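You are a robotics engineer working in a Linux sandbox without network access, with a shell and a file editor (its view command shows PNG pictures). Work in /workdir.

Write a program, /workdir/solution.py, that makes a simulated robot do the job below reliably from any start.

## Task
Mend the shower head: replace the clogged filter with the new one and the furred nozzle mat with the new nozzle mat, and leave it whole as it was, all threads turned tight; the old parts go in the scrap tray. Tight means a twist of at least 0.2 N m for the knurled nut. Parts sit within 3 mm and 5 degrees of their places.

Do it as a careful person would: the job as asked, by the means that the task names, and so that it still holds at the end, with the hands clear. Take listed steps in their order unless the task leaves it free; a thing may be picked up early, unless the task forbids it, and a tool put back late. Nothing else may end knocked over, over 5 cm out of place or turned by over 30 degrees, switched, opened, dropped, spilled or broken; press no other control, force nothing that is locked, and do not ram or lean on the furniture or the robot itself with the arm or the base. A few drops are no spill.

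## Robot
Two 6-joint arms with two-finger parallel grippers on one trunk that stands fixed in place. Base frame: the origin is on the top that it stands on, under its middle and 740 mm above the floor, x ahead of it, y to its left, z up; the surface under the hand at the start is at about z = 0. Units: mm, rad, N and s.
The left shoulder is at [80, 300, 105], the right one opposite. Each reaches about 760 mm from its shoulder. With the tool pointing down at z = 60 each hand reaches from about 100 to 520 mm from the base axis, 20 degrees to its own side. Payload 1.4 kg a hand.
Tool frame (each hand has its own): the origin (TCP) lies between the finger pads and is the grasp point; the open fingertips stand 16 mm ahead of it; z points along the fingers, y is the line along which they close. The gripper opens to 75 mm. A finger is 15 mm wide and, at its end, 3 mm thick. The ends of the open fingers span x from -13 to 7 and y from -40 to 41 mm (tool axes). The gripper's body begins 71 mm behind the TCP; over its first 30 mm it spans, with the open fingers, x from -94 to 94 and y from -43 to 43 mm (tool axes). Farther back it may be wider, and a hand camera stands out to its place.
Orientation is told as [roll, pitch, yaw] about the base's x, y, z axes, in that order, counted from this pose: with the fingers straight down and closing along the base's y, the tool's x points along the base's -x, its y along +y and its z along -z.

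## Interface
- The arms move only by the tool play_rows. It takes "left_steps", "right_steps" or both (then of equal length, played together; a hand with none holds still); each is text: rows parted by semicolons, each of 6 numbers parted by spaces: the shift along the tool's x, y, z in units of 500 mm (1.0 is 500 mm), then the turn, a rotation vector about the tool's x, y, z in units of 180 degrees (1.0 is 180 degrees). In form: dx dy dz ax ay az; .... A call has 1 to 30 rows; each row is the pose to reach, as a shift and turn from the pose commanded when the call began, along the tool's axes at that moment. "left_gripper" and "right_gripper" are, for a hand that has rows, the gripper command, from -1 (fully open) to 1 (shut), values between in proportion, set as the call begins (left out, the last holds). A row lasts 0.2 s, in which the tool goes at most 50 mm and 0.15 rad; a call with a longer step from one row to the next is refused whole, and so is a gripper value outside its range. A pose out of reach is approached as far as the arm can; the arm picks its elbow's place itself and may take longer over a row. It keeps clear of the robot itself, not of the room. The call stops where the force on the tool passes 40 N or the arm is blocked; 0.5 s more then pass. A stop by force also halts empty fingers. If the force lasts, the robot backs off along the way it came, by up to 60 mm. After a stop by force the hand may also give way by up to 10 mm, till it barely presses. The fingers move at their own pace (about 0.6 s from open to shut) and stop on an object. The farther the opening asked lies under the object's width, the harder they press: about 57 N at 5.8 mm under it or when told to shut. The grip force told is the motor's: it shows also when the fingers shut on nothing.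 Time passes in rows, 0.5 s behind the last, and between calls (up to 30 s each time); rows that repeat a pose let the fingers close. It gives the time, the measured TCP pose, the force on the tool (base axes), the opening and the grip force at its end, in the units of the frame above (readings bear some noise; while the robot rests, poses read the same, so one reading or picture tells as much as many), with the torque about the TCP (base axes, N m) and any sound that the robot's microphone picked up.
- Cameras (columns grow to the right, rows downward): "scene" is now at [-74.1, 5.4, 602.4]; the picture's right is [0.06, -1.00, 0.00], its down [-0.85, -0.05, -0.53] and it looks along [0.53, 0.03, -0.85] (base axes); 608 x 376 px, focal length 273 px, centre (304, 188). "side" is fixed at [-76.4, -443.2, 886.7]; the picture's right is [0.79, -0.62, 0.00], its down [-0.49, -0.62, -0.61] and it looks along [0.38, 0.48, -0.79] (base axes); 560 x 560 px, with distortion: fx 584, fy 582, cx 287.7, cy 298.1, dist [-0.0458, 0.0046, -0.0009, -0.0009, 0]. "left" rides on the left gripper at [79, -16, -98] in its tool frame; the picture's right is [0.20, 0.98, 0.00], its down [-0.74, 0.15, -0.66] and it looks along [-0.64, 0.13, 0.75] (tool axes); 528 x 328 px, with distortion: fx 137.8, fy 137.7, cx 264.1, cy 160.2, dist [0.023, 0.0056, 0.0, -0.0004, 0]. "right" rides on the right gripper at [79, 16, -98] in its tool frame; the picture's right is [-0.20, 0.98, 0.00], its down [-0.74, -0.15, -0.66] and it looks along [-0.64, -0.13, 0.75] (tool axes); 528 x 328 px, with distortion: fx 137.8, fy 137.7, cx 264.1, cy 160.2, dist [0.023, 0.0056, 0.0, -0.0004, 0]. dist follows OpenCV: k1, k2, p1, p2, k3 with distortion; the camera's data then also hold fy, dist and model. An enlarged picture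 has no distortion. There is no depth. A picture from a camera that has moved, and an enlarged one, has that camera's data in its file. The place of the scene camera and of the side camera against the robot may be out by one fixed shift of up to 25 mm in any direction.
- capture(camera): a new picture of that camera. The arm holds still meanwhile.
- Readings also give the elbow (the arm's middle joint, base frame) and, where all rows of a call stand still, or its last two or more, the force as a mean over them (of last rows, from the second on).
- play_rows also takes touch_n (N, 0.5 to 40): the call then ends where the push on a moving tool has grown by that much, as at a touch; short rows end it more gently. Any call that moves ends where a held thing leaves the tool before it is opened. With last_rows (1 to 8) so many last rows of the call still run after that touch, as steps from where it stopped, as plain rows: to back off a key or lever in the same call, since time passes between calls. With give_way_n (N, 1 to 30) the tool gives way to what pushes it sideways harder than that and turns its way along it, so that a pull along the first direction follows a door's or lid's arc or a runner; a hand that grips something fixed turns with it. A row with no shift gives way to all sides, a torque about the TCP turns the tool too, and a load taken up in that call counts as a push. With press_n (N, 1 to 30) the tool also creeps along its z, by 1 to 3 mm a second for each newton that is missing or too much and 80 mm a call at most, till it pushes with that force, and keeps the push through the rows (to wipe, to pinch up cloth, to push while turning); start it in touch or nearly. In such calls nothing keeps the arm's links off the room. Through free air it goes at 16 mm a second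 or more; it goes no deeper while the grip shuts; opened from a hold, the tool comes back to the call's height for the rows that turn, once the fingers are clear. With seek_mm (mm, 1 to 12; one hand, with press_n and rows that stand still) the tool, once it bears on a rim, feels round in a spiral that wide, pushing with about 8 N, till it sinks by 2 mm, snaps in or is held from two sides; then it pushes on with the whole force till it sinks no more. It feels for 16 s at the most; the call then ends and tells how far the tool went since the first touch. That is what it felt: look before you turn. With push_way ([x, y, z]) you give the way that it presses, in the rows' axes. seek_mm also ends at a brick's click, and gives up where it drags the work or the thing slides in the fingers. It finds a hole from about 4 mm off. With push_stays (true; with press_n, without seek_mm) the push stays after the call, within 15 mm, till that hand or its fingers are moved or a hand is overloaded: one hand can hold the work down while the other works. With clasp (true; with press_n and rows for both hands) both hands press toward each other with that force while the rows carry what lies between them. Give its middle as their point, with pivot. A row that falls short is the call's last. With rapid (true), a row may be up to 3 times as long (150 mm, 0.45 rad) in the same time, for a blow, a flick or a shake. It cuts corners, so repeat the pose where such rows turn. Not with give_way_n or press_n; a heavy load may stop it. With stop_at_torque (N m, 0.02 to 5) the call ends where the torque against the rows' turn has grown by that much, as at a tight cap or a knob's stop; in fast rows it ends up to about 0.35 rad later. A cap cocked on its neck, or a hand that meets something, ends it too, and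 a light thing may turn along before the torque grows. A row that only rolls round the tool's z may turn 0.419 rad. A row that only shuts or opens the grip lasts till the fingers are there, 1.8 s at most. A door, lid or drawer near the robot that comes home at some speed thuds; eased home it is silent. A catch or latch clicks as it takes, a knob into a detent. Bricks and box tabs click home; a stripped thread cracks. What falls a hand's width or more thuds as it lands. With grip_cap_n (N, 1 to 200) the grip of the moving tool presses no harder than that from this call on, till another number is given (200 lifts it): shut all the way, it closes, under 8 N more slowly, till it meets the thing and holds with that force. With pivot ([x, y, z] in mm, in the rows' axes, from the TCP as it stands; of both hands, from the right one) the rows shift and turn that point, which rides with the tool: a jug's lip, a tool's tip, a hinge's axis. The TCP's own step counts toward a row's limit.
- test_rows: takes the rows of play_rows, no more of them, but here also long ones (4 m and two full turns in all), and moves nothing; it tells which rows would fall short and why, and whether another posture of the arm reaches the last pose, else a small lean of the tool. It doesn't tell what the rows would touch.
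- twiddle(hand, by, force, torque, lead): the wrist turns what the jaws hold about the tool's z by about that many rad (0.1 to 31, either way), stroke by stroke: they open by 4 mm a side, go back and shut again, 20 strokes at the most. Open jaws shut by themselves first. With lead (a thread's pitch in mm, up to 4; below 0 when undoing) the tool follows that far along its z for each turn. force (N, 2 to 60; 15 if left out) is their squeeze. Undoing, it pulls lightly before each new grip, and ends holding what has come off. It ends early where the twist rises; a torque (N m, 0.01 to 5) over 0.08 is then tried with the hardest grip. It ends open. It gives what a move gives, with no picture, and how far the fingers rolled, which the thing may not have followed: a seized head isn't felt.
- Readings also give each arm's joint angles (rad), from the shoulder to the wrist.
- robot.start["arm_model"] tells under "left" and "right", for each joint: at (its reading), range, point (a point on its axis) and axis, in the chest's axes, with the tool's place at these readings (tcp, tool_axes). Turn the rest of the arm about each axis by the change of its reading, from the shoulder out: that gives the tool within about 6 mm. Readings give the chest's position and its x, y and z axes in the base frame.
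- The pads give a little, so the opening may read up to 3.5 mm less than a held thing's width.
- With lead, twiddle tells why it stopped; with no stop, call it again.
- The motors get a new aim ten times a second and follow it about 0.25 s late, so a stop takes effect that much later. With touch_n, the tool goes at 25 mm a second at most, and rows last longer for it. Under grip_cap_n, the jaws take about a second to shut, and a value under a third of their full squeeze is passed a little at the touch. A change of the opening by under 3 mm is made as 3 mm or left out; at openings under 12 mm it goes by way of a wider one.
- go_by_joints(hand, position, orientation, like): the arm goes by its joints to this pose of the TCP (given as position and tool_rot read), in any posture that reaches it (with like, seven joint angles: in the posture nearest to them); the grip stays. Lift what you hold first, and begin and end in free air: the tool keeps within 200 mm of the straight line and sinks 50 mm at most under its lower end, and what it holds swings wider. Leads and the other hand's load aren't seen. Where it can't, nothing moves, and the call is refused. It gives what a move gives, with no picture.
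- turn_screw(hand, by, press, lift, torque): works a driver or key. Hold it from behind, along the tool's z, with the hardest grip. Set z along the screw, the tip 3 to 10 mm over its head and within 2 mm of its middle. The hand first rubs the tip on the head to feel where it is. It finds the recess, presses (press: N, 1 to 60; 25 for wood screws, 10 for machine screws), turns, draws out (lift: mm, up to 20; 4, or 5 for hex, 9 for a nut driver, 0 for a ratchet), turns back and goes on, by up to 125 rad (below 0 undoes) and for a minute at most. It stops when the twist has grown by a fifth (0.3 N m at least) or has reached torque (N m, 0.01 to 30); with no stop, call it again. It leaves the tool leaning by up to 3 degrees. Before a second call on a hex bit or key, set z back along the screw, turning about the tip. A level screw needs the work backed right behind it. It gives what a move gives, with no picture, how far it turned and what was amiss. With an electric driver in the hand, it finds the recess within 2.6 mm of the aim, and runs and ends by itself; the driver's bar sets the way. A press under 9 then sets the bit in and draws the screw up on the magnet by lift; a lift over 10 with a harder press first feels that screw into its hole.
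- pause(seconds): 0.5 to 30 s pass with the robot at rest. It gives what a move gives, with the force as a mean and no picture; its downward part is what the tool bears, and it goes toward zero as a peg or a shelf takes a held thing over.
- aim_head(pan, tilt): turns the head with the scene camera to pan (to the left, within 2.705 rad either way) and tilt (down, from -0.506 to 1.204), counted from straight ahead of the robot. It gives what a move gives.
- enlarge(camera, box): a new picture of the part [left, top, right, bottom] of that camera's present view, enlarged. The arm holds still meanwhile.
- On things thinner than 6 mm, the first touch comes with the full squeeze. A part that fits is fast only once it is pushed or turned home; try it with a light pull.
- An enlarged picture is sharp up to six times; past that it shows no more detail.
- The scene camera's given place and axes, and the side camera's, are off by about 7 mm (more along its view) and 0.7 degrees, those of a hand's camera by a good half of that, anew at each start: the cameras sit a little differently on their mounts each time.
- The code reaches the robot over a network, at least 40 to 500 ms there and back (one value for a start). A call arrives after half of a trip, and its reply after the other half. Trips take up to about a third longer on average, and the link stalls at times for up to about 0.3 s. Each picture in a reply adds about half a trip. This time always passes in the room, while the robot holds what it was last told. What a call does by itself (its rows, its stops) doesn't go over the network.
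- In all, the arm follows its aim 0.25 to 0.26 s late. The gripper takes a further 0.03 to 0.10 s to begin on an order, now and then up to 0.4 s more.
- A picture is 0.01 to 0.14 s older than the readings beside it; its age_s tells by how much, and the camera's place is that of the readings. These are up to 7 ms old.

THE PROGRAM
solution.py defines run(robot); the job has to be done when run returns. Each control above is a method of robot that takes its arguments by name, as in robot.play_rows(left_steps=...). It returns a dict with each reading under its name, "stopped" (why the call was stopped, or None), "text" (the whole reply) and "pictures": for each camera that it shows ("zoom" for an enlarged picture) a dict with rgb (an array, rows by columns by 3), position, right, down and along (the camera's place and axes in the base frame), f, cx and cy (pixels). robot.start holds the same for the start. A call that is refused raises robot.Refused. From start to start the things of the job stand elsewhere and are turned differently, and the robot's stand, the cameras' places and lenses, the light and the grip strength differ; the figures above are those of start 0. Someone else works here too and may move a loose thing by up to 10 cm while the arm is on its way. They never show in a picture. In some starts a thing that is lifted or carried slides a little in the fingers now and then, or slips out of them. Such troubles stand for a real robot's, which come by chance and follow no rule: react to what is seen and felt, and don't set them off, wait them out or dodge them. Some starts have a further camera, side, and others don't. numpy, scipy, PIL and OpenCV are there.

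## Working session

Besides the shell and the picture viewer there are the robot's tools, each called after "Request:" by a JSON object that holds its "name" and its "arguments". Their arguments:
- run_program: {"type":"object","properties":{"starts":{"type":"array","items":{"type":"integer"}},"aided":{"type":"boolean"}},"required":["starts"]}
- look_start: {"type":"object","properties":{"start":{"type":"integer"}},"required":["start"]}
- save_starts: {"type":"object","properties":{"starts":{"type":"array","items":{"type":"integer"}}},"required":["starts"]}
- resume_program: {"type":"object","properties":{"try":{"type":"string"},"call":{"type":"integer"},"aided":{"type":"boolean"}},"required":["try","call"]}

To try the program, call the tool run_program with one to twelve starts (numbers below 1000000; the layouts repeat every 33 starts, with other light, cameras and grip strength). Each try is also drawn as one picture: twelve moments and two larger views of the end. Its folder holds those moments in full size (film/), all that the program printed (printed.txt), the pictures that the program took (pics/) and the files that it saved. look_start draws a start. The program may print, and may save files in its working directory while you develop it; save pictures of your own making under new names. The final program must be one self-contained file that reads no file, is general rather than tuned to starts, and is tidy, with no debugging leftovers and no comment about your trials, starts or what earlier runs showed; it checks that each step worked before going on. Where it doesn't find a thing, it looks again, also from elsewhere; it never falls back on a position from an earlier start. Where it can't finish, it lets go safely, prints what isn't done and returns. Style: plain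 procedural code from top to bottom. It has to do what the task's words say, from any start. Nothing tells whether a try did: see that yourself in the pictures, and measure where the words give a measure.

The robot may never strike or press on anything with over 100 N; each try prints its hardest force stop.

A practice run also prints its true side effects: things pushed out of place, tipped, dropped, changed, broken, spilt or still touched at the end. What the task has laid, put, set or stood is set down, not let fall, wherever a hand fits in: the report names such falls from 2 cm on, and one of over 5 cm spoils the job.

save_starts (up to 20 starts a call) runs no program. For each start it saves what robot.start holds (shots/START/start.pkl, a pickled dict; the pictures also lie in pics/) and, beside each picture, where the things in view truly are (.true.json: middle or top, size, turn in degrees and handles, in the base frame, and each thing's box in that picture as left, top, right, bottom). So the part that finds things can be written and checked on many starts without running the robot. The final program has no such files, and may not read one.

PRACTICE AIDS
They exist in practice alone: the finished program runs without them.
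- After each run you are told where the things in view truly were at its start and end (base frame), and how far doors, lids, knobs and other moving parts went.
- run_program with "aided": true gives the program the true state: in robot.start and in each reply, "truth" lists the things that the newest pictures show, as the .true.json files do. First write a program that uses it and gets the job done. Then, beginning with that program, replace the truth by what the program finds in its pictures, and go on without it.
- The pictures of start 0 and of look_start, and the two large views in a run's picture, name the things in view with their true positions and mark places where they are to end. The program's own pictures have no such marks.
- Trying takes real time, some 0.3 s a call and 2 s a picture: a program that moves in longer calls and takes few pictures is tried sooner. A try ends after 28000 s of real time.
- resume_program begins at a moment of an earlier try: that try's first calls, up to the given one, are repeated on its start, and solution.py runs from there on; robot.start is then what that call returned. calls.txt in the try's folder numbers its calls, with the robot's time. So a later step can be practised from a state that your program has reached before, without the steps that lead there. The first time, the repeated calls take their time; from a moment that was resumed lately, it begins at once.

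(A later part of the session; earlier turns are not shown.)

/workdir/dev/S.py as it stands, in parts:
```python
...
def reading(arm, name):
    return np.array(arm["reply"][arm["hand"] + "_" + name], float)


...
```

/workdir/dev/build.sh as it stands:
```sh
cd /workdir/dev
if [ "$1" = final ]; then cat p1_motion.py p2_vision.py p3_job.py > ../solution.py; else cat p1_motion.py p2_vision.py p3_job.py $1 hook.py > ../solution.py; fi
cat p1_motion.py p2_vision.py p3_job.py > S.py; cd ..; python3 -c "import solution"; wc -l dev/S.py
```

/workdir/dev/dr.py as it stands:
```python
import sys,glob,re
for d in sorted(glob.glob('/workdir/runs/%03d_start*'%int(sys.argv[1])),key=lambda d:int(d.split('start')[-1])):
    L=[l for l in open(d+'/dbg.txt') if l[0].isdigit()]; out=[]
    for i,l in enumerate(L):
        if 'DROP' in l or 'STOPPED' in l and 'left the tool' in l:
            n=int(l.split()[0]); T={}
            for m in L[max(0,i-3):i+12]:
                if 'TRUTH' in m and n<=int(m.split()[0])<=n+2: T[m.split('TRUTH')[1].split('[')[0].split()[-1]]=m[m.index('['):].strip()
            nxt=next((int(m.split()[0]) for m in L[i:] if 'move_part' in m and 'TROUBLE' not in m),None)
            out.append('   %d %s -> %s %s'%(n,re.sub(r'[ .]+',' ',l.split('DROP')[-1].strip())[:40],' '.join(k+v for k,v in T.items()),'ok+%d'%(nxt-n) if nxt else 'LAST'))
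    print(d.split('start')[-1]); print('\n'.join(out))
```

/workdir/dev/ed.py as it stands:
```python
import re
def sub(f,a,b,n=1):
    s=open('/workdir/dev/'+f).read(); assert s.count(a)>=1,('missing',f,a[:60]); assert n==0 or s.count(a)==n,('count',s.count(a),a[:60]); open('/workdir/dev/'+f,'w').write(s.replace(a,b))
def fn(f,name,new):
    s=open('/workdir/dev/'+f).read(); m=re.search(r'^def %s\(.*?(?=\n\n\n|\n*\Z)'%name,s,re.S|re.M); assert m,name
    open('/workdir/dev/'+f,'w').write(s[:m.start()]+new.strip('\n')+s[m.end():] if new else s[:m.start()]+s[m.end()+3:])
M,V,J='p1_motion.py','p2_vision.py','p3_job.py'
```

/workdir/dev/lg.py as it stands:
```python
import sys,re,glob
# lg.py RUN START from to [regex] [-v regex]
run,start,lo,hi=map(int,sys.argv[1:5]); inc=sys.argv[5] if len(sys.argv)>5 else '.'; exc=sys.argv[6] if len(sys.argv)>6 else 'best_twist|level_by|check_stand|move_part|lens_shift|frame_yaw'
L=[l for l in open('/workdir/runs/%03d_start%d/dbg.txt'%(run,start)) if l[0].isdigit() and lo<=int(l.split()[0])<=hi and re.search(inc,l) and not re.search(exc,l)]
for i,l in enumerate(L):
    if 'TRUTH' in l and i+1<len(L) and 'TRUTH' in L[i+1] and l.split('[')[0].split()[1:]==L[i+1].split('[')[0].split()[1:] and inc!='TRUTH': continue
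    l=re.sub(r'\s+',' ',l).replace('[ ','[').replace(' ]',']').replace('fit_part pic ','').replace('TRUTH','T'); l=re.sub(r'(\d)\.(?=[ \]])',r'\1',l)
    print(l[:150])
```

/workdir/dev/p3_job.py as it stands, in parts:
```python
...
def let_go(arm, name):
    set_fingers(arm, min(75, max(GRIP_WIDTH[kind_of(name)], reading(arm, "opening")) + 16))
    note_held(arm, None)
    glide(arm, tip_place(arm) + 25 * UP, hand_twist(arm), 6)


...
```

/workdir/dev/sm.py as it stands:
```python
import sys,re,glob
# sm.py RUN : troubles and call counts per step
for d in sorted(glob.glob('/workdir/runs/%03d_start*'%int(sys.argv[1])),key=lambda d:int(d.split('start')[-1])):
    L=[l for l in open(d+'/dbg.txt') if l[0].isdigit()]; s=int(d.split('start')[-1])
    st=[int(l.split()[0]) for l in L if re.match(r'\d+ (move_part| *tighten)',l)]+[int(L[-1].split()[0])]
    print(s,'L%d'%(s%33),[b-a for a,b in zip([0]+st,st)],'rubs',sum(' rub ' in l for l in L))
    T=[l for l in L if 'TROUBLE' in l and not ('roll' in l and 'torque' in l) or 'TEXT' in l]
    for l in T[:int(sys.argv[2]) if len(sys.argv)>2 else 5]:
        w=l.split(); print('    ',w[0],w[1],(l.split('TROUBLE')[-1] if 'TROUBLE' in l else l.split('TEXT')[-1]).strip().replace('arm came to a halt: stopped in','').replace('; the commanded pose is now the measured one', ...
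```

```bash
cd /workdir; cd dev; python3 lg.py 28 27 185 212 | head -40; grep -l work_up e*.py x*.py; ls -d ../runs/*start27 ../runs/*start60 ../runs/*start93 2>/dev/null
```

```text
185 T face frame [391, 408, 8, -24, 0] 
186 choose_taker R old mat -> R 
186 take_off R old mat 
189 mat [282.7 65.8 78] 60 20 -> fit[284.5 87.2 90.2] tilt[5.7 -5] 0.86 
191 mat [257.4 55.3 88.7] 16 8 -> fit[257.9 55.3 89.5] tilt[0 -0.1] 0.81 
194 bowl [257.6 55.2 79.5] 4 0 -> fit[259.8 53.5 79.9] tilt[0.1 -0.1] 0.46 
194 mat [257.6 55.2 89.5] 4 0 -> fit[258.6 54.2 89.4] tilt[0 -0.1] 0.82 
194 frame [257.6 55.2 92.5] 4 0 -> fit[260.1 59.5 93] tilt[-5.2 1.3] 0.29 
194 mat [257.6 55.2 108.5] 4 0 -> fit[257.4 57 108.3] tilt[-2.1 -2.4] 0.35 
194 frame [257.6 55.2 96.5] 4 0 -> fit[250.4 58.4 103.3] tilt[1.2 0.5] 0.36 
199 settle R [257.6 55.2 115] -1.20 1.50 -> at[256.9 54.5 114.5] F[1 0 0] Tz0.00 o41.1 g0 
204 settle R [257.6 55.2 95] -1.20 1.00 -> at[257.8 53.5 95.2] F[0 1 0] Tz0.01 o41.1 g0 
205 T furred nozzle mat [291, 54, 86, -88, 0] 
205 grasp R old mat [257.6 55.2 95] -1.20 -> at[257.7 56.5 95] F[-1 0 -1] Tz-0.03 o22.6 g57 
206 T furred nozzle mat [291, 55, 106, -82, 1] 
206 STOPPED stopped in row 13 (right hand): the force on the tool passed its limit at 40 N (the readings are from after the stop); the commanded pose 
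206 take_off R old mat TROUBLE the right arm came to a halt: stopped in row 13 (right hand): the force on the tool passed its limit at 40 N (the readi
206 recover old mat 
206 scrap R 
206 rated right [30.9 -1.2 0] 
208 T furred nozzle mat [291, 55, 106, -79, 1] 
208 STOPPED stopped in row 4 (right hand): the force on the tool passed its limit at 44 N (the readings are from after the stop); the commanded pose i
208 go_over R old mat [233.2 -105.2 -4] TROUBLE the right arm came to a halt: stopped in row 4 (right hand): the force on the tool passed its limit at
208 recover old mat 
208 scrap R 
208 rated right [31 -1 0] 
210 T furred nozzle mat [291, 55, 106, -76, 1] 
210 STOPPED stopped in row 4 (right hand): the force on the tool passed its limit at 42 N (the readings are from after the stop); the commanded pose i
210 go_over R old mat [233.2 -105.2 -4] TROUBLE the right arm came to a halt: stopped in row 4 (right hand): the force on the tool passed its limit at
210 recover old mat 
210 scrap R 
210 rated right [31 -1 0] 
212 T furred nozzle mat [292, 55, 107, -59, 2] 
212 STOPPED stopped in row 4 (right hand): the force on the tool passed its limit at 55 N (the readings are from after the stop); the commanded pose i
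212 go_over R old mat [233.2 -105.2 -4] TROUBLE the right arm came to a halt: stopped in row 4 (right hand): the force on the tool passed its limit at
212 recover old mat 
212 scrap R 
212 rated right [30.9 -0.9 0] 
e10.py
e9.py
../runs/024_start27
../runs/028_start27
../runs/029_start27
../runs/030_start27
../runs/033_start27
../runs/033_start60
../runs/034_start60
```

```bash
cd /workdir/dev; python3 - <<'E'
from ed import *
sub(J,'reading(arm, "opening")) + 16))','reading(arm, "opening")) + 12))')
E
sh build.sh
```

```text
1540 dev/S.py
```

Request:
{"name": "run_program", "arguments": {"starts": [112,113,114,115,116,117,118,119,120,121,122,123], "aided": true}}

```text
start 112: the program ran to its end; ended at 1009 s after 503 calls; force stops 0; side effects: none; picture: runs/040_start112/film.png
truly, at the start (base frame, mm): new filter middle [244.0, -75.0, 5.0], turned 122.0 degrees; new nozzle mat middle [251.0, -330.0, 8.0], turned 31.0 degrees; face frame middle [347.0, -217.0, 89.0], turned -44.0 degrees; knurled nut middle [347.0, -217.0, 105.0], turned -44.0 degrees; furred nozzle mat middle [347.0, -217.0, 85.0], turned -44.0 degrees; scrap tray top [477.0, -463.0, 4.0], turned -21.0 degrees; scrap tray middle [477.0, -463.0, 13.0], turned -21.0 degrees; shower head leaflet middle [513.0, -61.0, 133.0], turned -43.0 degrees
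truly, at the end (base frame, mm): new filter middle [347.0, -217.0, 73.0], turned -18.0 degrees; new nozzle mat middle [347.0, -217.0, 85.0], turned 76.0 degrees; face frame middle [347.0, -217.0, 89.0], turned -44.0 degrees; knurled nut middle [347.0, -217.0, 105.0], turned 51.0 degrees; clogged filter middle [418.0, -441.0, 9.0], turned -14.0 degrees; furred nozzle mat middle [501.0, -476.0, 12.0], turned -81.0 degrees; scrap tray top [477.0, -463.0, 4.0], turned -21.0 degrees; scrap tray middle [477.0, -463.0, 13.0], turned -21.0 degrees; shower head leaflet middle [513.0, -61.0, 133.0], turned -43.0 degrees
The shower head is mended.

start 113: the program ran to its end; ended at 1049 s after 529 calls; force stops 0; side effects: none; picture: runs/040_start113/film.png
truly, at the start (base frame, mm): new filter middle [154.0, 211.0, 5.0], turned 99.0 degrees; new nozzle mat middle [317.0, 47.0, 8.0], turned 162.0 degrees; face frame middle [272.0, -103.0, 89.0], turned -95.0 degrees; knurled nut middle [272.0, -103.0, 105.0], turned -95.0 degrees; furred nozzle mat middle [272.0, -103.0, 85.0], turned -95.0 degrees; scrap tray top [382.0, -270.0, 4.0], turned -103.0 degrees; scrap tray middle [382.0, -270.0, 13.0], turned -103.0 degrees; shower head leaflet middle [634.0, -67.0, 133.0], turned -100.0 degrees
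truly, at the end (base frame, mm): new filter middle [273.0, -102.0, 73.0], turned 62.0 degrees; new nozzle mat middle [272.0, -102.0, 86.0], turned 145.0 degrees; face frame middle [272.0, -103.0, 89.0], turned -94.0 degrees; knurled nut middle [272.0, -103.0, 105.0], turned 23.0 degrees; clogged filter middle [367.0, -331.0, 9.0], turned 0.0 degrees; furred nozzle mat middle [389.0, -246.0, 12.0], turned -126.0 degrees; scrap tray top [382.0, -270.0, 4.0], turned -103.0 degrees; scrap tray middle [382.0, -270.0, 13.0], turned -103.0 degrees
The shower head is mended.

start 114: the program ran to its end; ended at 1089 s after 543 calls; force stops 0; side effects: none; picture: runs/040_start114/film.png
truly, at the start (base frame, mm): new filter middle [380.0, -105.0, 5.0], turned -36.0 degrees; new nozzle mat middle [184.0, 72.0, 8.0], turned -129.0 degrees; face frame middle [298.0, -171.0, 89.0], turned -85.0 degrees; knurled nut middle [298.0, -171.0, 105.0], turned -85.0 degrees; furred nozzle mat middle [298.0, -171.0, 85.0], turned -85.0 degrees; scrap tray top [236.0, -403.0, 4.0], turned -96.0 degrees; scrap tray middle [236.0, -403.0, 13.0], turned -96.0 degrees; shower head leaflet middle [643.0, -129.0, 133.0], turned -80.0 degrees
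truly, at the end (base frame, mm): new filter middle [298.0, -171.0, 73.0], turned 177.0 degrees; new nozzle mat middle [298.0, -171.0, 85.0], turned -145.0 degrees; face frame middle [297.0, -171.0, 89.0], turned -85.0 degrees; knurled nut middle [298.0, -171.0, 105.0], turned 110.0 degrees; clogged filter middle [230.0, -465.0, 9.0], turned 23.0 degrees; furred nozzle mat middle [237.0, -378.0, 12.0], turned -133.0 degrees; scrap tray top [236.0, -403.0, 4.0], turned -96.0 degrees; scrap tray middle [236.0, -403.0, 13.0], turned -96.0 degrees
The shower head is mended.

start 115: the program ran to its end; ended at 1301 s after 527 calls; force stops 0; side effects: none; picture: runs/040_start115/film.png
truly, at the start (base frame, mm): new filter middle [245.0, 47.0, 5.0], turned 132.0 degrees; new nozzle mat middle [425.0, 269.0, 8.0], turned -42.0 degrees; face frame middle [289.0, -63.0, 89.0], turned -91.0 degrees; knurled nut middle [289.0, -63.0, 105.0], turned -91.0 degrees; furred nozzle mat middle [289.0, -63.0, 85.0], turned -91.0 degrees; scrap tray top [272.0, -328.0, 4.0], turned -75.0 degrees; scrap tray middle [272.0, -328.0, 13.0], turned -75.0 degrees; shower head leaflet middle [521.0, -147.0, 133.0], turned -94.0 degrees
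truly, at the end (base frame, mm): new filter middle [289.0, -63.0, 73.0], turned -38.0 degrees; new nozzle mat middle [289.0, -63.0, 85.0], turned 150.0 degrees; face frame middle [290.0, -63.0, 89.0], turned -91.0 degrees; knurled nut middle [289.0, -63.0, 105.0], turned 111.0 degrees; clogged filter middle [286.0, -393.0, 9.0], turned 19.0 degrees; furred nozzle mat middle [266.0, -305.0, 12.0], turned -136.0 degrees; scrap tray top [272.0, -328.0, 4.0], turned -75.0 degrees; scrap tray middle [272.0, -328.0, 13.0], turned -75.0 degrees; shower head leaflet middle [521.0, -147.0, 133.0], turned -94.0 degrees
The shower head is mended.

start 116: the program ran to its end; ended at 1082 s after 499 calls; force stops 0; side effects: none; picture: runs/040_start116/film.png
truly, at the start (base frame, mm): new filter middle [189.0, -124.0, 5.0], turned 142.0 degrees; new nozzle mat middle [170.0, 49.0, 8.0], turned -108.0 degrees; face frame middle [301.0, -123.0, 89.0], turned -43.0 degrees; knurled nut middle [301.0, -123.0, 105.0], turned -43.0 degrees; furred nozzle mat middle [301.0, -123.0, 85.0], turned -43.0 degrees; scrap tray top [466.0, -351.0, 4.0], turned -23.0 degrees; scrap tray middle [466.0, -351.0, 13.0], turned -23.0 degrees; shower head leaflet middle [589.0, 4.0, 133.0], turned -55.0 degrees
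truly, at the end (base frame, mm): new filter middle [301.0, -123.0, 73.0], turned -38.0 degrees; new nozzle mat middle [302.0, -123.0, 85.0], turned -163.0 degrees; face frame middle [301.0, -123.0, 89.0], turned -44.0 degrees; knurled nut middle [301.0, -123.0, 105.0], turned 67.0 degrees; clogged filter middle [410.0, -328.0, 9.0], turned -43.0 degrees; furred nozzle mat middle [484.0, -361.0, 12.0], turned -86.0 degrees; scrap tray top [465.0, -351.0, 4.0], turned -23.0 degrees; scrap tray middle [465.0, -351.0, 13.0], turned -23.0 degrees
The shower head is mended.

start 117: the program ran to its end; ended at 1072 s after 490 calls; force stops 0; side effects: none; picture: runs/040_start117/film.png
truly, at the start (base frame, mm): new filter middle [78.0, 92.0, 5.0], turned -157.0 degrees; new nozzle mat middle [279.0, 286.0, 8.0], turned 79.0 degrees; face frame middle [274.0, 81.0, 89.0], turned -93.0 degrees; knurled nut middle [274.0, 81.0, 105.0], turned -93.0 degrees; furred nozzle mat middle [274.0, 81.0, 85.0], turned -93.0 degrees; scrap tray top [239.0, -162.0, 4.0], turned -74.0 degrees; shower head leaflet middle [528.0, 175.0, 133.0], turned -84.0 degrees; scrap tray middle [239.0, -162.0, 13.0], turned -74.0 degrees
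truly, at the end (base frame, mm): new filter middle [274.0, 80.0, 73.0], turned -132.0 degrees; new nozzle mat middle [275.0, 80.0, 85.0], turned 27.0 degrees; face frame middle [274.0, 80.0, 89.0], turned -93.0 degrees; knurled nut middle [274.0, 81.0, 105.0], turned -48.0 degrees; clogged filter middle [223.0, -102.0, 9.0], turned -140.0 degrees; furred nozzle mat middle [242.0, -188.0, 12.0], turned -115.0 degrees; scrap tray top [237.0, -163.0, 4.0], turned -74.0 degrees; scrap tray middle [237.0, -163.0, 13.0], turned -74.0 degrees; shower head leaflet middle [528.0, 175.0, 133.0], turned -84.0 degrees
The shower head is mended.

start 118: the program ran to its end; ended at 1196 s after 542 calls; force stops 0; side effects: none; picture: runs/040_start118/film.png
truly, at the start (base frame, mm): new filter middle [195.0, -9.0, 5.0], turned 69.0 degrees; new nozzle mat middle [391.0, 135.0, 8.0], turned -41.0 degrees; face frame middle [298.0, -37.0, 89.0], turned -85.0 degrees; knurled nut middle [298.0, -37.0, 105.0], turned -85.0 degrees; furred nozzle mat middle [298.0, -37.0, 85.0], turned -85.0 degrees; scrap tray top [233.0, -220.0, 4.0], turned -54.0 degrees; scrap tray middle [233.0, -220.0, 13.0], turned -54.0 degrees; shower head leaflet middle [669.0, -47.0, 133.0], turned -87.0 degrees
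truly, at the end (base frame, mm): new filter middle [298.0, -37.0, 73.0], turned -88.0 degrees; new nozzle mat middle [298.0, -37.0, 85.0], turned -146.0 degrees; face frame middle [299.0, -37.0, 89.0], turned -86.0 degrees; knurled nut middle [298.0, -37.0, 105.0], turned 57.0 degrees; clogged filter middle [272.0, -271.0, 9.0], turned 50.0 degrees; furred nozzle mat middle [219.0, -201.0, 12.0], turned -99.0 degrees; scrap tray top [233.0, -220.0, 4.0], turned -54.0 degrees; scrap tray middle [233.0, -220.0, 13.0], turned -54.0 degrees
The shower head is mended.

start 119: the program ran to its end; ended at 1390 s after 584 calls; force stops 0; side effects: none; picture: runs/040_start119/film.png
truly, at the start (base frame, mm): new filter middle [268.0, -110.0, 5.0], turned -115.0 degrees; new nozzle mat middle [310.0, 172.0, 8.0], turned -24.0 degrees; face frame middle [202.0, -52.0, 89.0], turned -96.0 degrees; knurled nut middle [202.0, -52.0, 105.0], turned -96.0 degrees; furred nozzle mat middle [202.0, -52.0, 85.0], turned -96.0 degrees; scrap tray top [245.0, -288.0, 4.0], turned -115.0 degrees; scrap tray middle [245.0, -288.0, 13.0], turned -115.0 degrees; shower head leaflet middle [540.0, -61.0, 133.0], turned -102.0 degrees
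truly, at the end (base frame, mm): new filter middle [202.0, -53.0, 73.0], turned -122.0 degrees; new nozzle mat middle [202.0, -52.0, 85.0], turned -95.0 degrees; face frame middle [203.0, -52.0, 89.0], turned -97.0 degrees; knurled nut middle [202.0, -52.0, 105.0], turned 98.0 degrees; clogged filter middle [271.0, -232.0, 9.0], turned -175.0 degrees; furred nozzle mat middle [232.0, -311.0, 12.0], turned -156.0 degrees; scrap tray top [245.0, -288.0, 4.0], turned -115.0 degrees; scrap tray middle [245.0, -288.0, 13.0], turned -115.0 degrees; shower head leaflet middle [540.0, -61.0, 133.0], turned -102.0 degrees
The shower head is mended.

start 120: the program ran to its end; ended at 1135 s after 566 calls; force stops 0; side effects: none; picture: runs/040_start120/film.png
truly, at the start (base frame, mm): new filter middle [101.0, 6.0, 5.0], turned 70.0 degrees; new nozzle mat middle [226.0, 204.0, 8.0], turned -154.0 degrees; face frame middle [266.0, -64.0, 89.0], turned -88.0 degrees; knurled nut middle [266.0, -64.0, 105.0], turned -88.0 degrees; furred nozzle mat middle [266.0, -64.0, 85.0], turned -88.0 degrees; scrap tray top [249.0, -347.0, 4.0], turned -120.0 degrees; scrap tray middle [249.0, -347.0, 13.0], turned -120.0 degrees; shower head leaflet middle [609.0, 45.0, 133.0], turned -96.0 degrees
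truly, at the end (base frame, mm): new filter middle [267.0, -64.0, 73.0], turned 0.0 degrees; new nozzle mat middle [266.0, -64.0, 85.0], turned 151.0 degrees; face frame middle [267.0, -64.0, 89.0], turned -88.0 degrees; knurled nut middle [266.0, -64.0, 105.0], turned 57.0 degrees; clogged filter middle [281.0, -294.0, 9.0], turned -175.0 degrees; furred nozzle mat middle [237.0, -367.0, 12.0], turned -156.0 degrees; scrap tray top [249.0, -347.0, 4.0], turned -120.0 degrees; scrap tray middle [249.0, -347.0, 13.0], turned -120.0 degrees
The shower head is mended.

start 121: the program ran to its end; ended at 1032 s after 503 calls; force stops 0; side effects: none; picture: runs/040_start121/film.png
truly, at the start (base frame, mm): new filter middle [302.0, -113.0, 5.0], turned 4.0 degrees; new nozzle mat middle [227.0, -367.0, 8.0], turned -142.0 degrees; face frame middle [125.0, -123.0, 89.0], turned 88.0 degrees; knurled nut middle [125.0, -123.0, 105.0], turned 88.0 degrees; furred nozzle mat middle [125.0, -123.0, 85.0], turned 88.0 degrees; scrap tray top [226.0, 109.0, 4.0], turned 86.0 degrees; scrap tray middle [226.0, 109.0, 13.0], turned 86.0 degrees
truly, at the end (base frame, mm): new filter middle [125.0, -123.0, 73.0], turned -46.0 degrees; new nozzle mat middle [125.0, -123.0, 85.0], turned -30.0 degrees; face frame middle [125.0, -123.0, 89.0], turned 89.0 degrees; knurled nut middle [125.0, -123.0, 105.0], turned -100.0 degrees; clogged filter middle [219.0, 46.0, 9.0], turned 166.0 degrees; furred nozzle mat middle [229.0, 131.0, 12.0], turned 77.0 degrees; scrap tray top [226.0, 109.0, 4.0], turned 86.0 degrees; scrap tray middle [226.0, 109.0, 13.0], turned 86.0 degrees
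The shower head is mended.

start 122: the program ran to its end; ended at 1068 s after 518 calls; force stops 0; side effects: none; picture: runs/040_start122/film.png
truly, at the start (base frame, mm): new filter middle [166.0, 106.0, 5.0], turned 142.0 degrees; new nozzle mat middle [404.0, 181.0, 8.0], turned 45.0 degrees; face frame middle [273.0, 61.0, 89.0], turned -85.0 degrees; knurled nut middle [273.0, 61.0, 105.0], turned -85.0 degrees; furred nozzle mat middle [273.0, 61.0, 85.0], turned -85.0 degrees; scrap tray top [229.0, -147.0, 4.0], turned -46.0 degrees; scrap tray middle [229.0, -147.0, 13.0], turned -46.0 degrees; shower head leaflet middle [635.0, -43.0, 133.0], turned -88.0 degrees
truly, at the end (base frame, mm): new filter middle [273.0, 60.0, 73.0], turned 179.0 degrees; new nozzle mat middle [273.0, 60.0, 85.0], turned 35.0 degrees; face frame middle [273.0, 61.0, 89.0], turned -85.0 degrees; knurled nut middle [273.0, 61.0, 105.0], turned -28.0 degrees; clogged filter middle [274.0, -197.0, 9.0], turned 58.0 degrees; furred nozzle mat middle [212.0, -131.0, 12.0], turned -94.0 degrees; scrap tray top [229.0, -147.0, 4.0], turned -46.0 degrees; scrap tray middle [229.0, -147.0, 13.0], turned -46.0 degrees
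The shower head is mended.

start 123: the program ran to its end; ended at 1119 s after 577 calls; force stops 0; side effects: none; picture: runs/040_start123/film.png
truly, at the start (base frame, mm): new filter middle [376.0, 149.0, 5.0], turned -102.0 degrees; new nozzle mat middle [196.0, 201.0, 8.0], turned 108.0 degrees; face frame middle [256.0, -111.0, 89.0], turned -96.0 degrees; knurled nut middle [256.0, -111.0, 105.0], turned -96.0 degrees; furred nozzle mat middle [256.0, -111.0, 85.0], turned -96.0 degrees; scrap tray top [249.0, -347.0, 4.0], turned -106.0 degrees; scrap tray middle [249.0, -347.0, 13.0], turned -106.0 degrees; shower head leaflet middle [594.0, -85.0, 133.0], turned -95.0 degrees
truly, at the end (base frame, mm): new filter middle [256.0, -111.0, 73.0], turned 180.0 degrees; new nozzle mat middle [256.0, -111.0, 85.0], turned -35.0 degrees; face frame middle [256.0, -112.0, 89.0], turned -96.0 degrees; knurled nut middle [256.0, -111.0, 105.0], turned -10.0 degrees; clogged filter middle [269.0, -282.0, 9.0], turned -164.0 degrees; furred nozzle mat middle [242.0, -372.0, 12.0], turned -159.0 degrees; scrap tray top [249.0, -347.0, 4.0], turned -106.0 degrees; scrap tray middle [249.0, -347.0, 13.0], turned -106.0 degrees; shower head leaflet middle [594.0, -85.0, 133.0], turned -95.0 degrees
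The shower head is mended.
```

```bash
cd /workdir/dev; python3 sm.py 40 2>&1 | cut -c1-200 | head -40; python3 dr.py 40 | grep -v '^[0-9]*$' | cut -c1-200 | head
```

```text
112 L13 [32, 114, 34, 32, 33, 46, 39, 46, 46, 74] rubs 2
113 L14 [39, 114, 34, 32, 32, 85, 45, 41, 32, 68] rubs 2
114 L15 [53, 117, 38, 33, 31, 75, 53, 35, 33, 69] rubs 4
     289 grasp the fingers did not get the new filter
115 L16 [32, 113, 35, 32, 32, 49, 81, 46, 32, 68] rubs 4
116 L17 [32, 113, 33, 32, 34, 49, 64, 40, 31, 65] rubs 2
     309 TEXT ['heard: thud']
     309 mount the right  row 21 (right hand): the held thing left the tool
117 L18 [32, 115, 35, 36, 36, 48, 42, 39, 32, 69] rubs 1
118 L19 [32, 112, 39, 32, 32, 67, 80, 42, 31, 69] rubs 5
119 L20 [32, 114, 39, 34, 32, 100, 86, 42, 33, 65] rubs 3
     264 pick_up the new filter is not where it was thought to be
120 L21 [32, 113, 38, 35, 33, 80, 82, 45, 33, 68] rubs 4
121 L22 [32, 111, 34, 36, 34, 66, 44, 41, 31, 67] rubs 6
122 L23 [32, 113, 37, 37, 31, 78, 47, 36, 31, 70] rubs 3
123 L24 [32, 116, 35, 33, 34, 87, 75, 39, 52, 68] rubs 2
   309 309 STOPPED stopped in row 21 (right han -> mat[196, 47, 8, -115, 0] ok+48
```

Request:
{"name": "run_program", "arguments": {"starts": [124,125,126,127,128,129,130,131,132,159,160,148], "aided": true}}

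```text
start 124: the program ran to its end; ended at 1363 s after 595 calls; force stops 0; side effects: none; picture: runs/041_start124/film.png
truly, at the start (base frame, mm): new filter middle [181.0, -35.0, 5.0], turned -82.0 degrees; new nozzle mat middle [286.0, 146.0, 8.0], turned -24.0 degrees; face frame middle [298.0, -70.0, 89.0], turned -91.0 degrees; knurled nut middle [298.0, -70.0, 105.0], turned -91.0 degrees; furred nozzle mat middle [298.0, -70.0, 85.0], turned -91.0 degrees; scrap tray top [302.0, -292.0, 4.0], turned -102.0 degrees; scrap tray middle [302.0, -292.0, 13.0], turned -102.0 degrees; shower head leaflet middle [573.0, 30.0, 133.0], turned -92.0 degrees
truly, at the end (base frame, mm): new filter middle [297.0, -70.0, 73.0], turned -74.0 degrees; new nozzle mat middle [298.0, -70.0, 85.0], turned -151.0 degrees; face frame middle [298.0, -70.0, 89.0], turned -91.0 degrees; knurled nut middle [298.0, -70.0, 105.0], turned 103.0 degrees; clogged filter middle [312.0, -230.0, 9.0], turned -160.0 degrees; furred nozzle mat middle [297.0, -315.0, 12.0], turned -138.0 degrees; scrap tray top [302.0, -292.0, 4.0], turned -102.0 degrees; scrap tray middle [302.0, -292.0, 13.0], turned -102.0 degrees; shower head leaflet middle [573.0, 30.0, 133.0], turned -92.0 degrees
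The shower head is mended.

start 125: the program ran to its end; ended at 1017 s after 503 calls; force stops 0; side effects: none; picture: runs/041_start125/film.png
truly, at the start (base frame, mm): new filter middle [385.0, -31.0, 5.0], turned 121.0 degrees; new nozzle mat middle [229.0, 228.0, 8.0], turned 135.0 degrees; face frame middle [260.0, 41.0, 89.0], turned -90.0 degrees; knurled nut middle [260.0, 41.0, 105.0], turned -90.0 degrees; furred nozzle mat middle [260.0, 41.0, 85.0], turned -90.0 degrees; scrap tray top [295.0, -233.0, 4.0], turned -117.0 degrees; scrap tray middle [295.0, -233.0, 13.0], turned -117.0 degrees; shower head leaflet middle [572.0, 27.0, 133.0], turned -98.0 degrees
truly, at the end (base frame, mm): new filter middle [259.0, 40.0, 73.0], turned -149.0 degrees; new nozzle mat middle [260.0, 40.0, 85.0], turned 90.0 degrees; face frame middle [260.0, 41.0, 89.0], turned -90.0 degrees; knurled nut middle [260.0, 41.0, 105.0], turned -39.0 degrees; clogged filter middle [323.0, -180.0, 9.0], turned -159.0 degrees; furred nozzle mat middle [282.0, -255.0, 12.0], turned -136.0 degrees; scrap tray top [295.0, -233.0, 4.0], turned -117.0 degrees; scrap tray middle [295.0, -233.0, 13.0], turned -117.0 degrees; shower head leaflet middle [572.0, 27.0, 133.0], turned -98.0 degrees
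The shower head is mended.

start 126: the program ran to its end; ended at 1086 s after 545 calls; force stops 0; side effects: none; picture: runs/041_start126/film.png
truly, at the start (base frame, mm): new filter middle [188.0, 34.0, 5.0], turned -96.0 degrees; new nozzle mat middle [262.0, 196.0, 8.0], turned -83.0 degrees; face frame middle [291.0, 54.0, 89.0], turned -84.0 degrees; knurled nut middle [291.0, 54.0, 105.0], turned -84.0 degrees; furred nozzle mat middle [291.0, 54.0, 85.0], turned -84.0 degrees; scrap tray top [256.0, -129.0, 4.0], turned -45.0 degrees; scrap tray middle [256.0, -129.0, 13.0], turned -45.0 degrees; shower head leaflet middle [520.0, 46.0, 133.0], turned -81.0 degrees
truly, at the end (base frame, mm): new filter middle [291.0, 55.0, 73.0], turned -126.0 degrees; new nozzle mat middle [292.0, 54.0, 85.0], turned -84.0 degrees; face frame middle [292.0, 54.0, 89.0], turned -84.0 degrees; knurled nut middle [291.0, 54.0, 105.0], turned -35.0 degrees; clogged filter middle [211.0, -88.0, 9.0], turned -118.0 degrees; furred nozzle mat middle [272.0, -148.0, 12.0], turned -103.0 degrees; scrap tray top [255.0, -130.0, 4.0], turned -45.0 degrees; scrap tray middle [255.0, -130.0, 13.0], turned -45.0 degrees; shower head leaflet middle [520.0, 46.0, 133.0], turned -81.0 degrees
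The shower head is mended.

start 127: the program ran to its end; ended at 1117 s after 524 calls; force stops 0; side effects: none; picture: runs/041_start127/film.png
truly, at the start (base frame, mm): new filter middle [223.0, -303.0, 5.0], turned -41.0 degrees; new nozzle mat middle [108.0, 139.0, 8.0], turned -36.0 degrees; face frame middle [297.0, -150.0, 89.0], turned -45.0 degrees; knurled nut middle [297.0, -150.0, 105.0], turned -45.0 degrees; furred nozzle mat middle [297.0, -150.0, 85.0], turned -45.0 degrees; scrap tray top [456.0, -365.0, 4.0], turned -71.0 degrees; scrap tray middle [456.0, -365.0, 13.0], turned -71.0 degrees; shower head leaflet middle [444.0, 25.0, 133.0], turned -51.0 degrees
truly, at the end (base frame, mm): new filter middle [297.0, -150.0, 73.0], turned -10.0 degrees; new nozzle mat middle [298.0, -149.0, 85.0], turned -166.0 degrees; face frame middle [298.0, -149.0, 89.0], turned -45.0 degrees; knurled nut middle [297.0, -150.0, 105.0], turned 147.0 degrees; clogged filter middle [435.0, -307.0, 9.0], turned -88.0 degrees; furred nozzle mat middle [463.0, -386.0, 12.0], turned -90.0 degrees; scrap tray top [456.0, -365.0, 4.0], turned -71.0 degrees; scrap tray middle [456.0, -365.0, 13.0], turned -71.0 degrees; shower head leaflet middle [444.0, 25.0, 133.0], turned -51.0 degrees
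The shower head is mended.

start 128: the program ran to its end; ended at 1069 s after 537 calls; force stops 0; side effects: none; picture: runs/041_start128/film.png
truly, at the start (base frame, mm): new filter middle [416.0, 163.0, 5.0], turned -133.0 degrees; new nozzle mat middle [211.0, 146.0, 8.0], turned -63.0 degrees; face frame middle [273.0, -7.0, 89.0], turned -86.0 degrees; knurled nut middle [273.0, -7.0, 105.0], turned -86.0 degrees; furred nozzle mat middle [273.0, -7.0, 85.0], turned -86.0 degrees; scrap tray top [349.0, -237.0, 4.0], turned -79.0 degrees; scrap tray middle [349.0, -237.0, 13.0], turned -79.0 degrees; shower head leaflet middle [638.0, -53.0, 133.0], turned -90.0 degrees
truly, at the end (base frame, mm): new filter middle [273.0, -8.0, 73.0], turned 22.0 degrees; new nozzle mat middle [273.0, -7.0, 85.0], turned -85.0 degrees; face frame middle [272.0, -8.0, 89.0], turned -86.0 degrees; knurled nut middle [273.0, -7.0, 105.0], turned 106.0 degrees; clogged filter middle [337.0, -176.0, 9.0], turned -134.0 degrees; furred nozzle mat middle [353.0, -267.0, 12.0], turned -128.0 degrees; scrap tray top [349.0, -237.0, 4.0], turned -79.0 degrees; scrap tray middle [349.0, -237.0, 13.0], turned -79.0 degrees
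The shower head is mended.

start 129: the program ran to its end; ended at 1095 s after 558 calls; force stops 0; side effects: none; picture: runs/041_start129/film.png
truly, at the start (base frame, mm): new filter middle [128.0, 16.0, 5.0], turned -104.0 degrees; new nozzle mat middle [288.0, 171.0, 8.0], turned -66.0 degrees; face frame middle [250.0, -47.0, 89.0], turned -92.0 degrees; knurled nut middle [250.0, -47.0, 105.0], turned -92.0 degrees; furred nozzle mat middle [250.0, -47.0, 85.0], turned -92.0 degrees; scrap tray top [261.0, -260.0, 4.0], turned -120.0 degrees; scrap tray middle [261.0, -260.0, 13.0], turned -120.0 degrees; shower head leaflet middle [543.0, -61.0, 133.0], turned -91.0 degrees
truly, at the end (base frame, mm): new filter middle [249.0, -47.0, 73.0], turned -95.0 degrees; new nozzle mat middle [249.0, -47.0, 85.0], turned -151.0 degrees; face frame middle [249.0, -47.0, 89.0], turned -92.0 degrees; knurled nut middle [250.0, -47.0, 105.0], turned 59.0 degrees; clogged filter middle [288.0, -210.0, 9.0], turned -21.0 degrees; furred nozzle mat middle [250.0, -279.0, 12.0], turned -137.0 degrees; scrap tray top [261.0, -260.0, 4.0], turned -120.0 degrees; scrap tray middle [261.0, -260.0, 13.0], turned -120.0 degrees; shower head leaflet middle [543.0, -61.0, 133.0], turned -91.0 degrees
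The shower head is mended.

start 130: the program ran to its end; ended at 1024 s after 523 calls; force stops 0; side effects: none; picture: runs/041_start130/film.png
truly, at the start (base frame, mm): new filter middle [65.0, 148.0, 5.0], turned -55.0 degrees; new nozzle mat middle [295.0, 255.0, 8.0], turned -52.0 degrees; face frame middle [260.0, 44.0, 89.0], turned -96.0 degrees; knurled nut middle [260.0, 44.0, 105.0], turned -96.0 degrees; furred nozzle mat middle [260.0, 44.0, 85.0], turned -96.0 degrees; scrap tray top [290.0, -158.0, 4.0], turned -86.0 degrees; scrap tray middle [290.0, -158.0, 13.0], turned -86.0 degrees; shower head leaflet middle [623.0, 123.0, 133.0], turned -99.0 degrees
truly, at the end (base frame, mm): new filter middle [260.0, 45.0, 73.0], turned -13.0 degrees; new nozzle mat middle [260.0, 44.0, 85.0], turned -96.0 degrees; face frame middle [260.0, 45.0, 89.0], turned -96.0 degrees; knurled nut middle [260.0, 44.0, 105.0], turned -49.0 degrees; clogged filter middle [284.0, -93.0, 9.0], turned -152.0 degrees; furred nozzle mat middle [294.0, -184.0, 12.0], turned -127.0 degrees; scrap tray top [290.0, -158.0, 4.0], turned -86.0 degrees; scrap tray middle [290.0, -158.0, 13.0], turned -86.0 degrees; shower head leaflet middle [623.0, 123.0, 133.0], turned -99.0 degrees
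The shower head is mended.

start 131: the program ran to its end; ended at 1387 s after 575 calls; force stops 0; side effects: none; picture: runs/041_start131/film.png
truly, at the start (base frame, mm): new filter middle [377.0, 231.0, 5.0], turned 166.0 degrees; new nozzle mat middle [225.0, 162.0, 8.0], turned -42.0 degrees; face frame middle [251.0, -43.0, 89.0], turned -90.0 degrees; knurled nut middle [251.0, -43.0, 105.0], turned -90.0 degrees; furred nozzle mat middle [251.0, -43.0, 85.0], turned -90.0 degrees; scrap tray top [240.0, -323.0, 4.0], turned -68.0 degrees; scrap tray middle [240.0, -323.0, 13.0], turned -68.0 degrees; shower head leaflet middle [562.0, -182.0, 133.0], turned -102.0 degrees
truly, at the end (base frame, mm): new filter middle [251.0, -43.0, 73.0], turned 52.0 degrees; new nozzle mat middle [250.0, -43.0, 85.0], turned -150.0 degrees; face frame middle [251.0, -43.0, 89.0], turned -90.0 degrees; knurled nut middle [251.0, -43.0, 105.0], turned 105.0 degrees; clogged filter middle [261.0, -381.0, 9.0], turned -146.0 degrees; furred nozzle mat middle [229.0, -298.0, 12.0], turned -142.0 degrees; scrap tray top [240.0, -323.0, 4.0], turned -68.0 degrees; scrap tray middle [240.0, -323.0, 13.0], turned -68.0 degrees; shower head leaflet middle [562.0, -182.0, 133.0], turned -102.0 degrees
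The shower head is mended.

start 132: the program ran to its end; ended at 1143 s after 534 calls; force stops 0; side effects: none; picture: runs/041_start132/film.png
truly, at the start (base frame, mm): new filter middle [228.0, 116.0, 5.0], turned 20.0 degrees; new nozzle mat middle [418.0, 229.0, 8.0], turned -94.0 degrees; face frame middle [283.0, -13.0, 89.0], turned -90.0 degrees; knurled nut middle [283.0, -13.0, 105.0], turned -90.0 degrees; furred nozzle mat middle [283.0, -13.0, 85.0], turned -90.0 degrees; scrap tray top [300.0, -274.0, 4.0], turned -117.0 degrees; scrap tray middle [300.0, -274.0, 13.0], turned -117.0 degrees; shower head leaflet middle [619.0, 89.0, 133.0], turned -94.0 degrees
truly, at the end (base frame, mm): new filter middle [283.0, -14.0, 73.0], turned 8.0 degrees; new nozzle mat middle [283.0, -13.0, 85.0], turned 148.0 degrees; face frame middle [283.0, -14.0, 89.0], turned -89.0 degrees; knurled nut middle [283.0, -13.0, 105.0], turned 100.0 degrees; clogged filter middle [328.0, -219.0, 9.0], turned -163.0 degrees; furred nozzle mat middle [289.0, -297.0, 12.0], turned -140.0 degrees; scrap tray top [300.0, -274.0, 4.0], turned -117.0 degrees; scrap tray middle [300.0, -274.0, 13.0], turned -117.0 degrees; shower head leaflet middle [619.0, 89.0, 133.0], turned -94.0 degrees
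The shower head is mended.

start 159: the program ran to its end; ended at 1183 s after 534 calls; force stops 0; side effects: none; picture: runs/041_start159/film.png
truly, at the start (base frame, mm): new filter middle [188.0, 34.0, 5.0], turned -96.0 degrees; new nozzle mat middle [262.0, 196.0, 8.0], turned -83.0 degrees; face frame middle [291.0, 54.0, 89.0], turned -84.0 degrees; knurled nut middle [291.0, 54.0, 105.0], turned -84.0 degrees; furred nozzle mat middle [291.0, 54.0, 85.0], turned -84.0 degrees; scrap tray top [256.0, -129.0, 4.0], turned -45.0 degrees; scrap tray middle [256.0, -129.0, 13.0], turned -45.0 degrees; shower head leaflet middle [520.0, 46.0, 133.0], turned -81.0 degrees
truly, at the end (base frame, mm): new filter middle [292.0, 54.0, 73.0], turned 43.0 degrees; new nozzle mat middle [292.0, 54.0, 85.0], turned -84.0 degrees; face frame middle [291.0, 54.0, 89.0], turned -85.0 degrees; knurled nut middle [291.0, 54.0, 105.0], turned -23.0 degrees; clogged filter middle [211.0, -86.0, 9.0], turned -132.0 degrees; furred nozzle mat middle [268.0, -145.0, 12.0], turned -107.0 degrees; scrap tray top [256.0, -129.0, 4.0], turned -45.0 degrees; scrap tray middle [256.0, -129.0, 13.0], turned -45.0 degrees; shower head leaflet middle [520.0, 46.0, 133.0], turned -81.0 degrees
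The shower head is mended.

start 160: the program ran to its end; ended at 1073 s after 523 calls; force stops 0; side effects: none; picture: runs/041_start160/film.png
truly, at the start (base frame, mm): new filter middle [223.0, -303.0, 5.0], turned -41.0 degrees; new nozzle mat middle [108.0, 139.0, 8.0], turned -36.0 degrees; face frame middle [297.0, -150.0, 89.0], turned -45.0 degrees; knurled nut middle [297.0, -150.0, 105.0], turned -45.0 degrees; furred nozzle mat middle [297.0, -150.0, 85.0], turned -45.0 degrees; scrap tray top [456.0, -365.0, 4.0], turned -71.0 degrees; scrap tray middle [456.0, -365.0, 13.0], turned -71.0 degrees; shower head leaflet middle [444.0, 25.0, 133.0], turned -51.0 degrees
truly, at the end (base frame, mm): new filter middle [297.0, -149.0, 73.0], turned -12.0 degrees; new nozzle mat middle [297.0, -150.0, 85.0], turned -165.0 degrees; face frame middle [297.0, -150.0, 89.0], turned -44.0 degrees; knurled nut middle [297.0, -150.0, 105.0], turned 159.0 degrees; clogged filter middle [437.0, -307.0, 9.0], turned -79.0 degrees; furred nozzle mat middle [463.0, -387.0, 12.0], turned -90.0 degrees; scrap tray top [456.0, -365.0, 4.0], turned -71.0 degrees; scrap tray middle [456.0, -365.0, 13.0], turned -71.0 degrees; shower head leaflet middle [444.0, 25.0, 133.0], turned -51.0 degrees
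The shower head is mended.

start 148: the program ran to its end; ended at 1225 s after 576 calls; force stops 0; side effects: none; picture: runs/041_start148/film.png
truly, at the start (base frame, mm): new filter middle [245.0, 47.0, 5.0], turned 132.0 degrees; new nozzle mat middle [425.0, 269.0, 8.0], turned -42.0 degrees; face frame middle [289.0, -63.0, 89.0], turned -91.0 degrees; knurled nut middle [289.0, -63.0, 105.0], turned -91.0 degrees; furred nozzle mat middle [289.0, -63.0, 85.0], turned -91.0 degrees; scrap tray top [272.0, -328.0, 4.0], turned -75.0 degrees; scrap tray middle [272.0, -328.0, 13.0], turned -75.0 degrees; shower head leaflet middle [521.0, -147.0, 133.0], turned -94.0 degrees
truly, at the end (base frame, mm): new filter middle [289.0, -63.0, 73.0], turned -45.0 degrees; new nozzle mat middle [289.0, -63.0, 85.0], turned 150.0 degrees; face frame middle [289.0, -63.0, 89.0], turned -92.0 degrees; knurled nut middle [289.0, -63.0, 105.0], turned -53.0 degrees; clogged filter middle [286.0, -389.0, 9.0], turned 20.0 degrees; furred nozzle mat middle [264.0, -305.0, 12.0], turned -137.0 degrees; scrap tray top [272.0, -328.0, 4.0], turned -75.0 degrees; scrap tray middle [272.0, -328.0, 13.0], turned -75.0 degrees; shower head leaflet middle [521.0, -147.0, 133.0], turned -94.0 degrees
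The shower head is mended.
```

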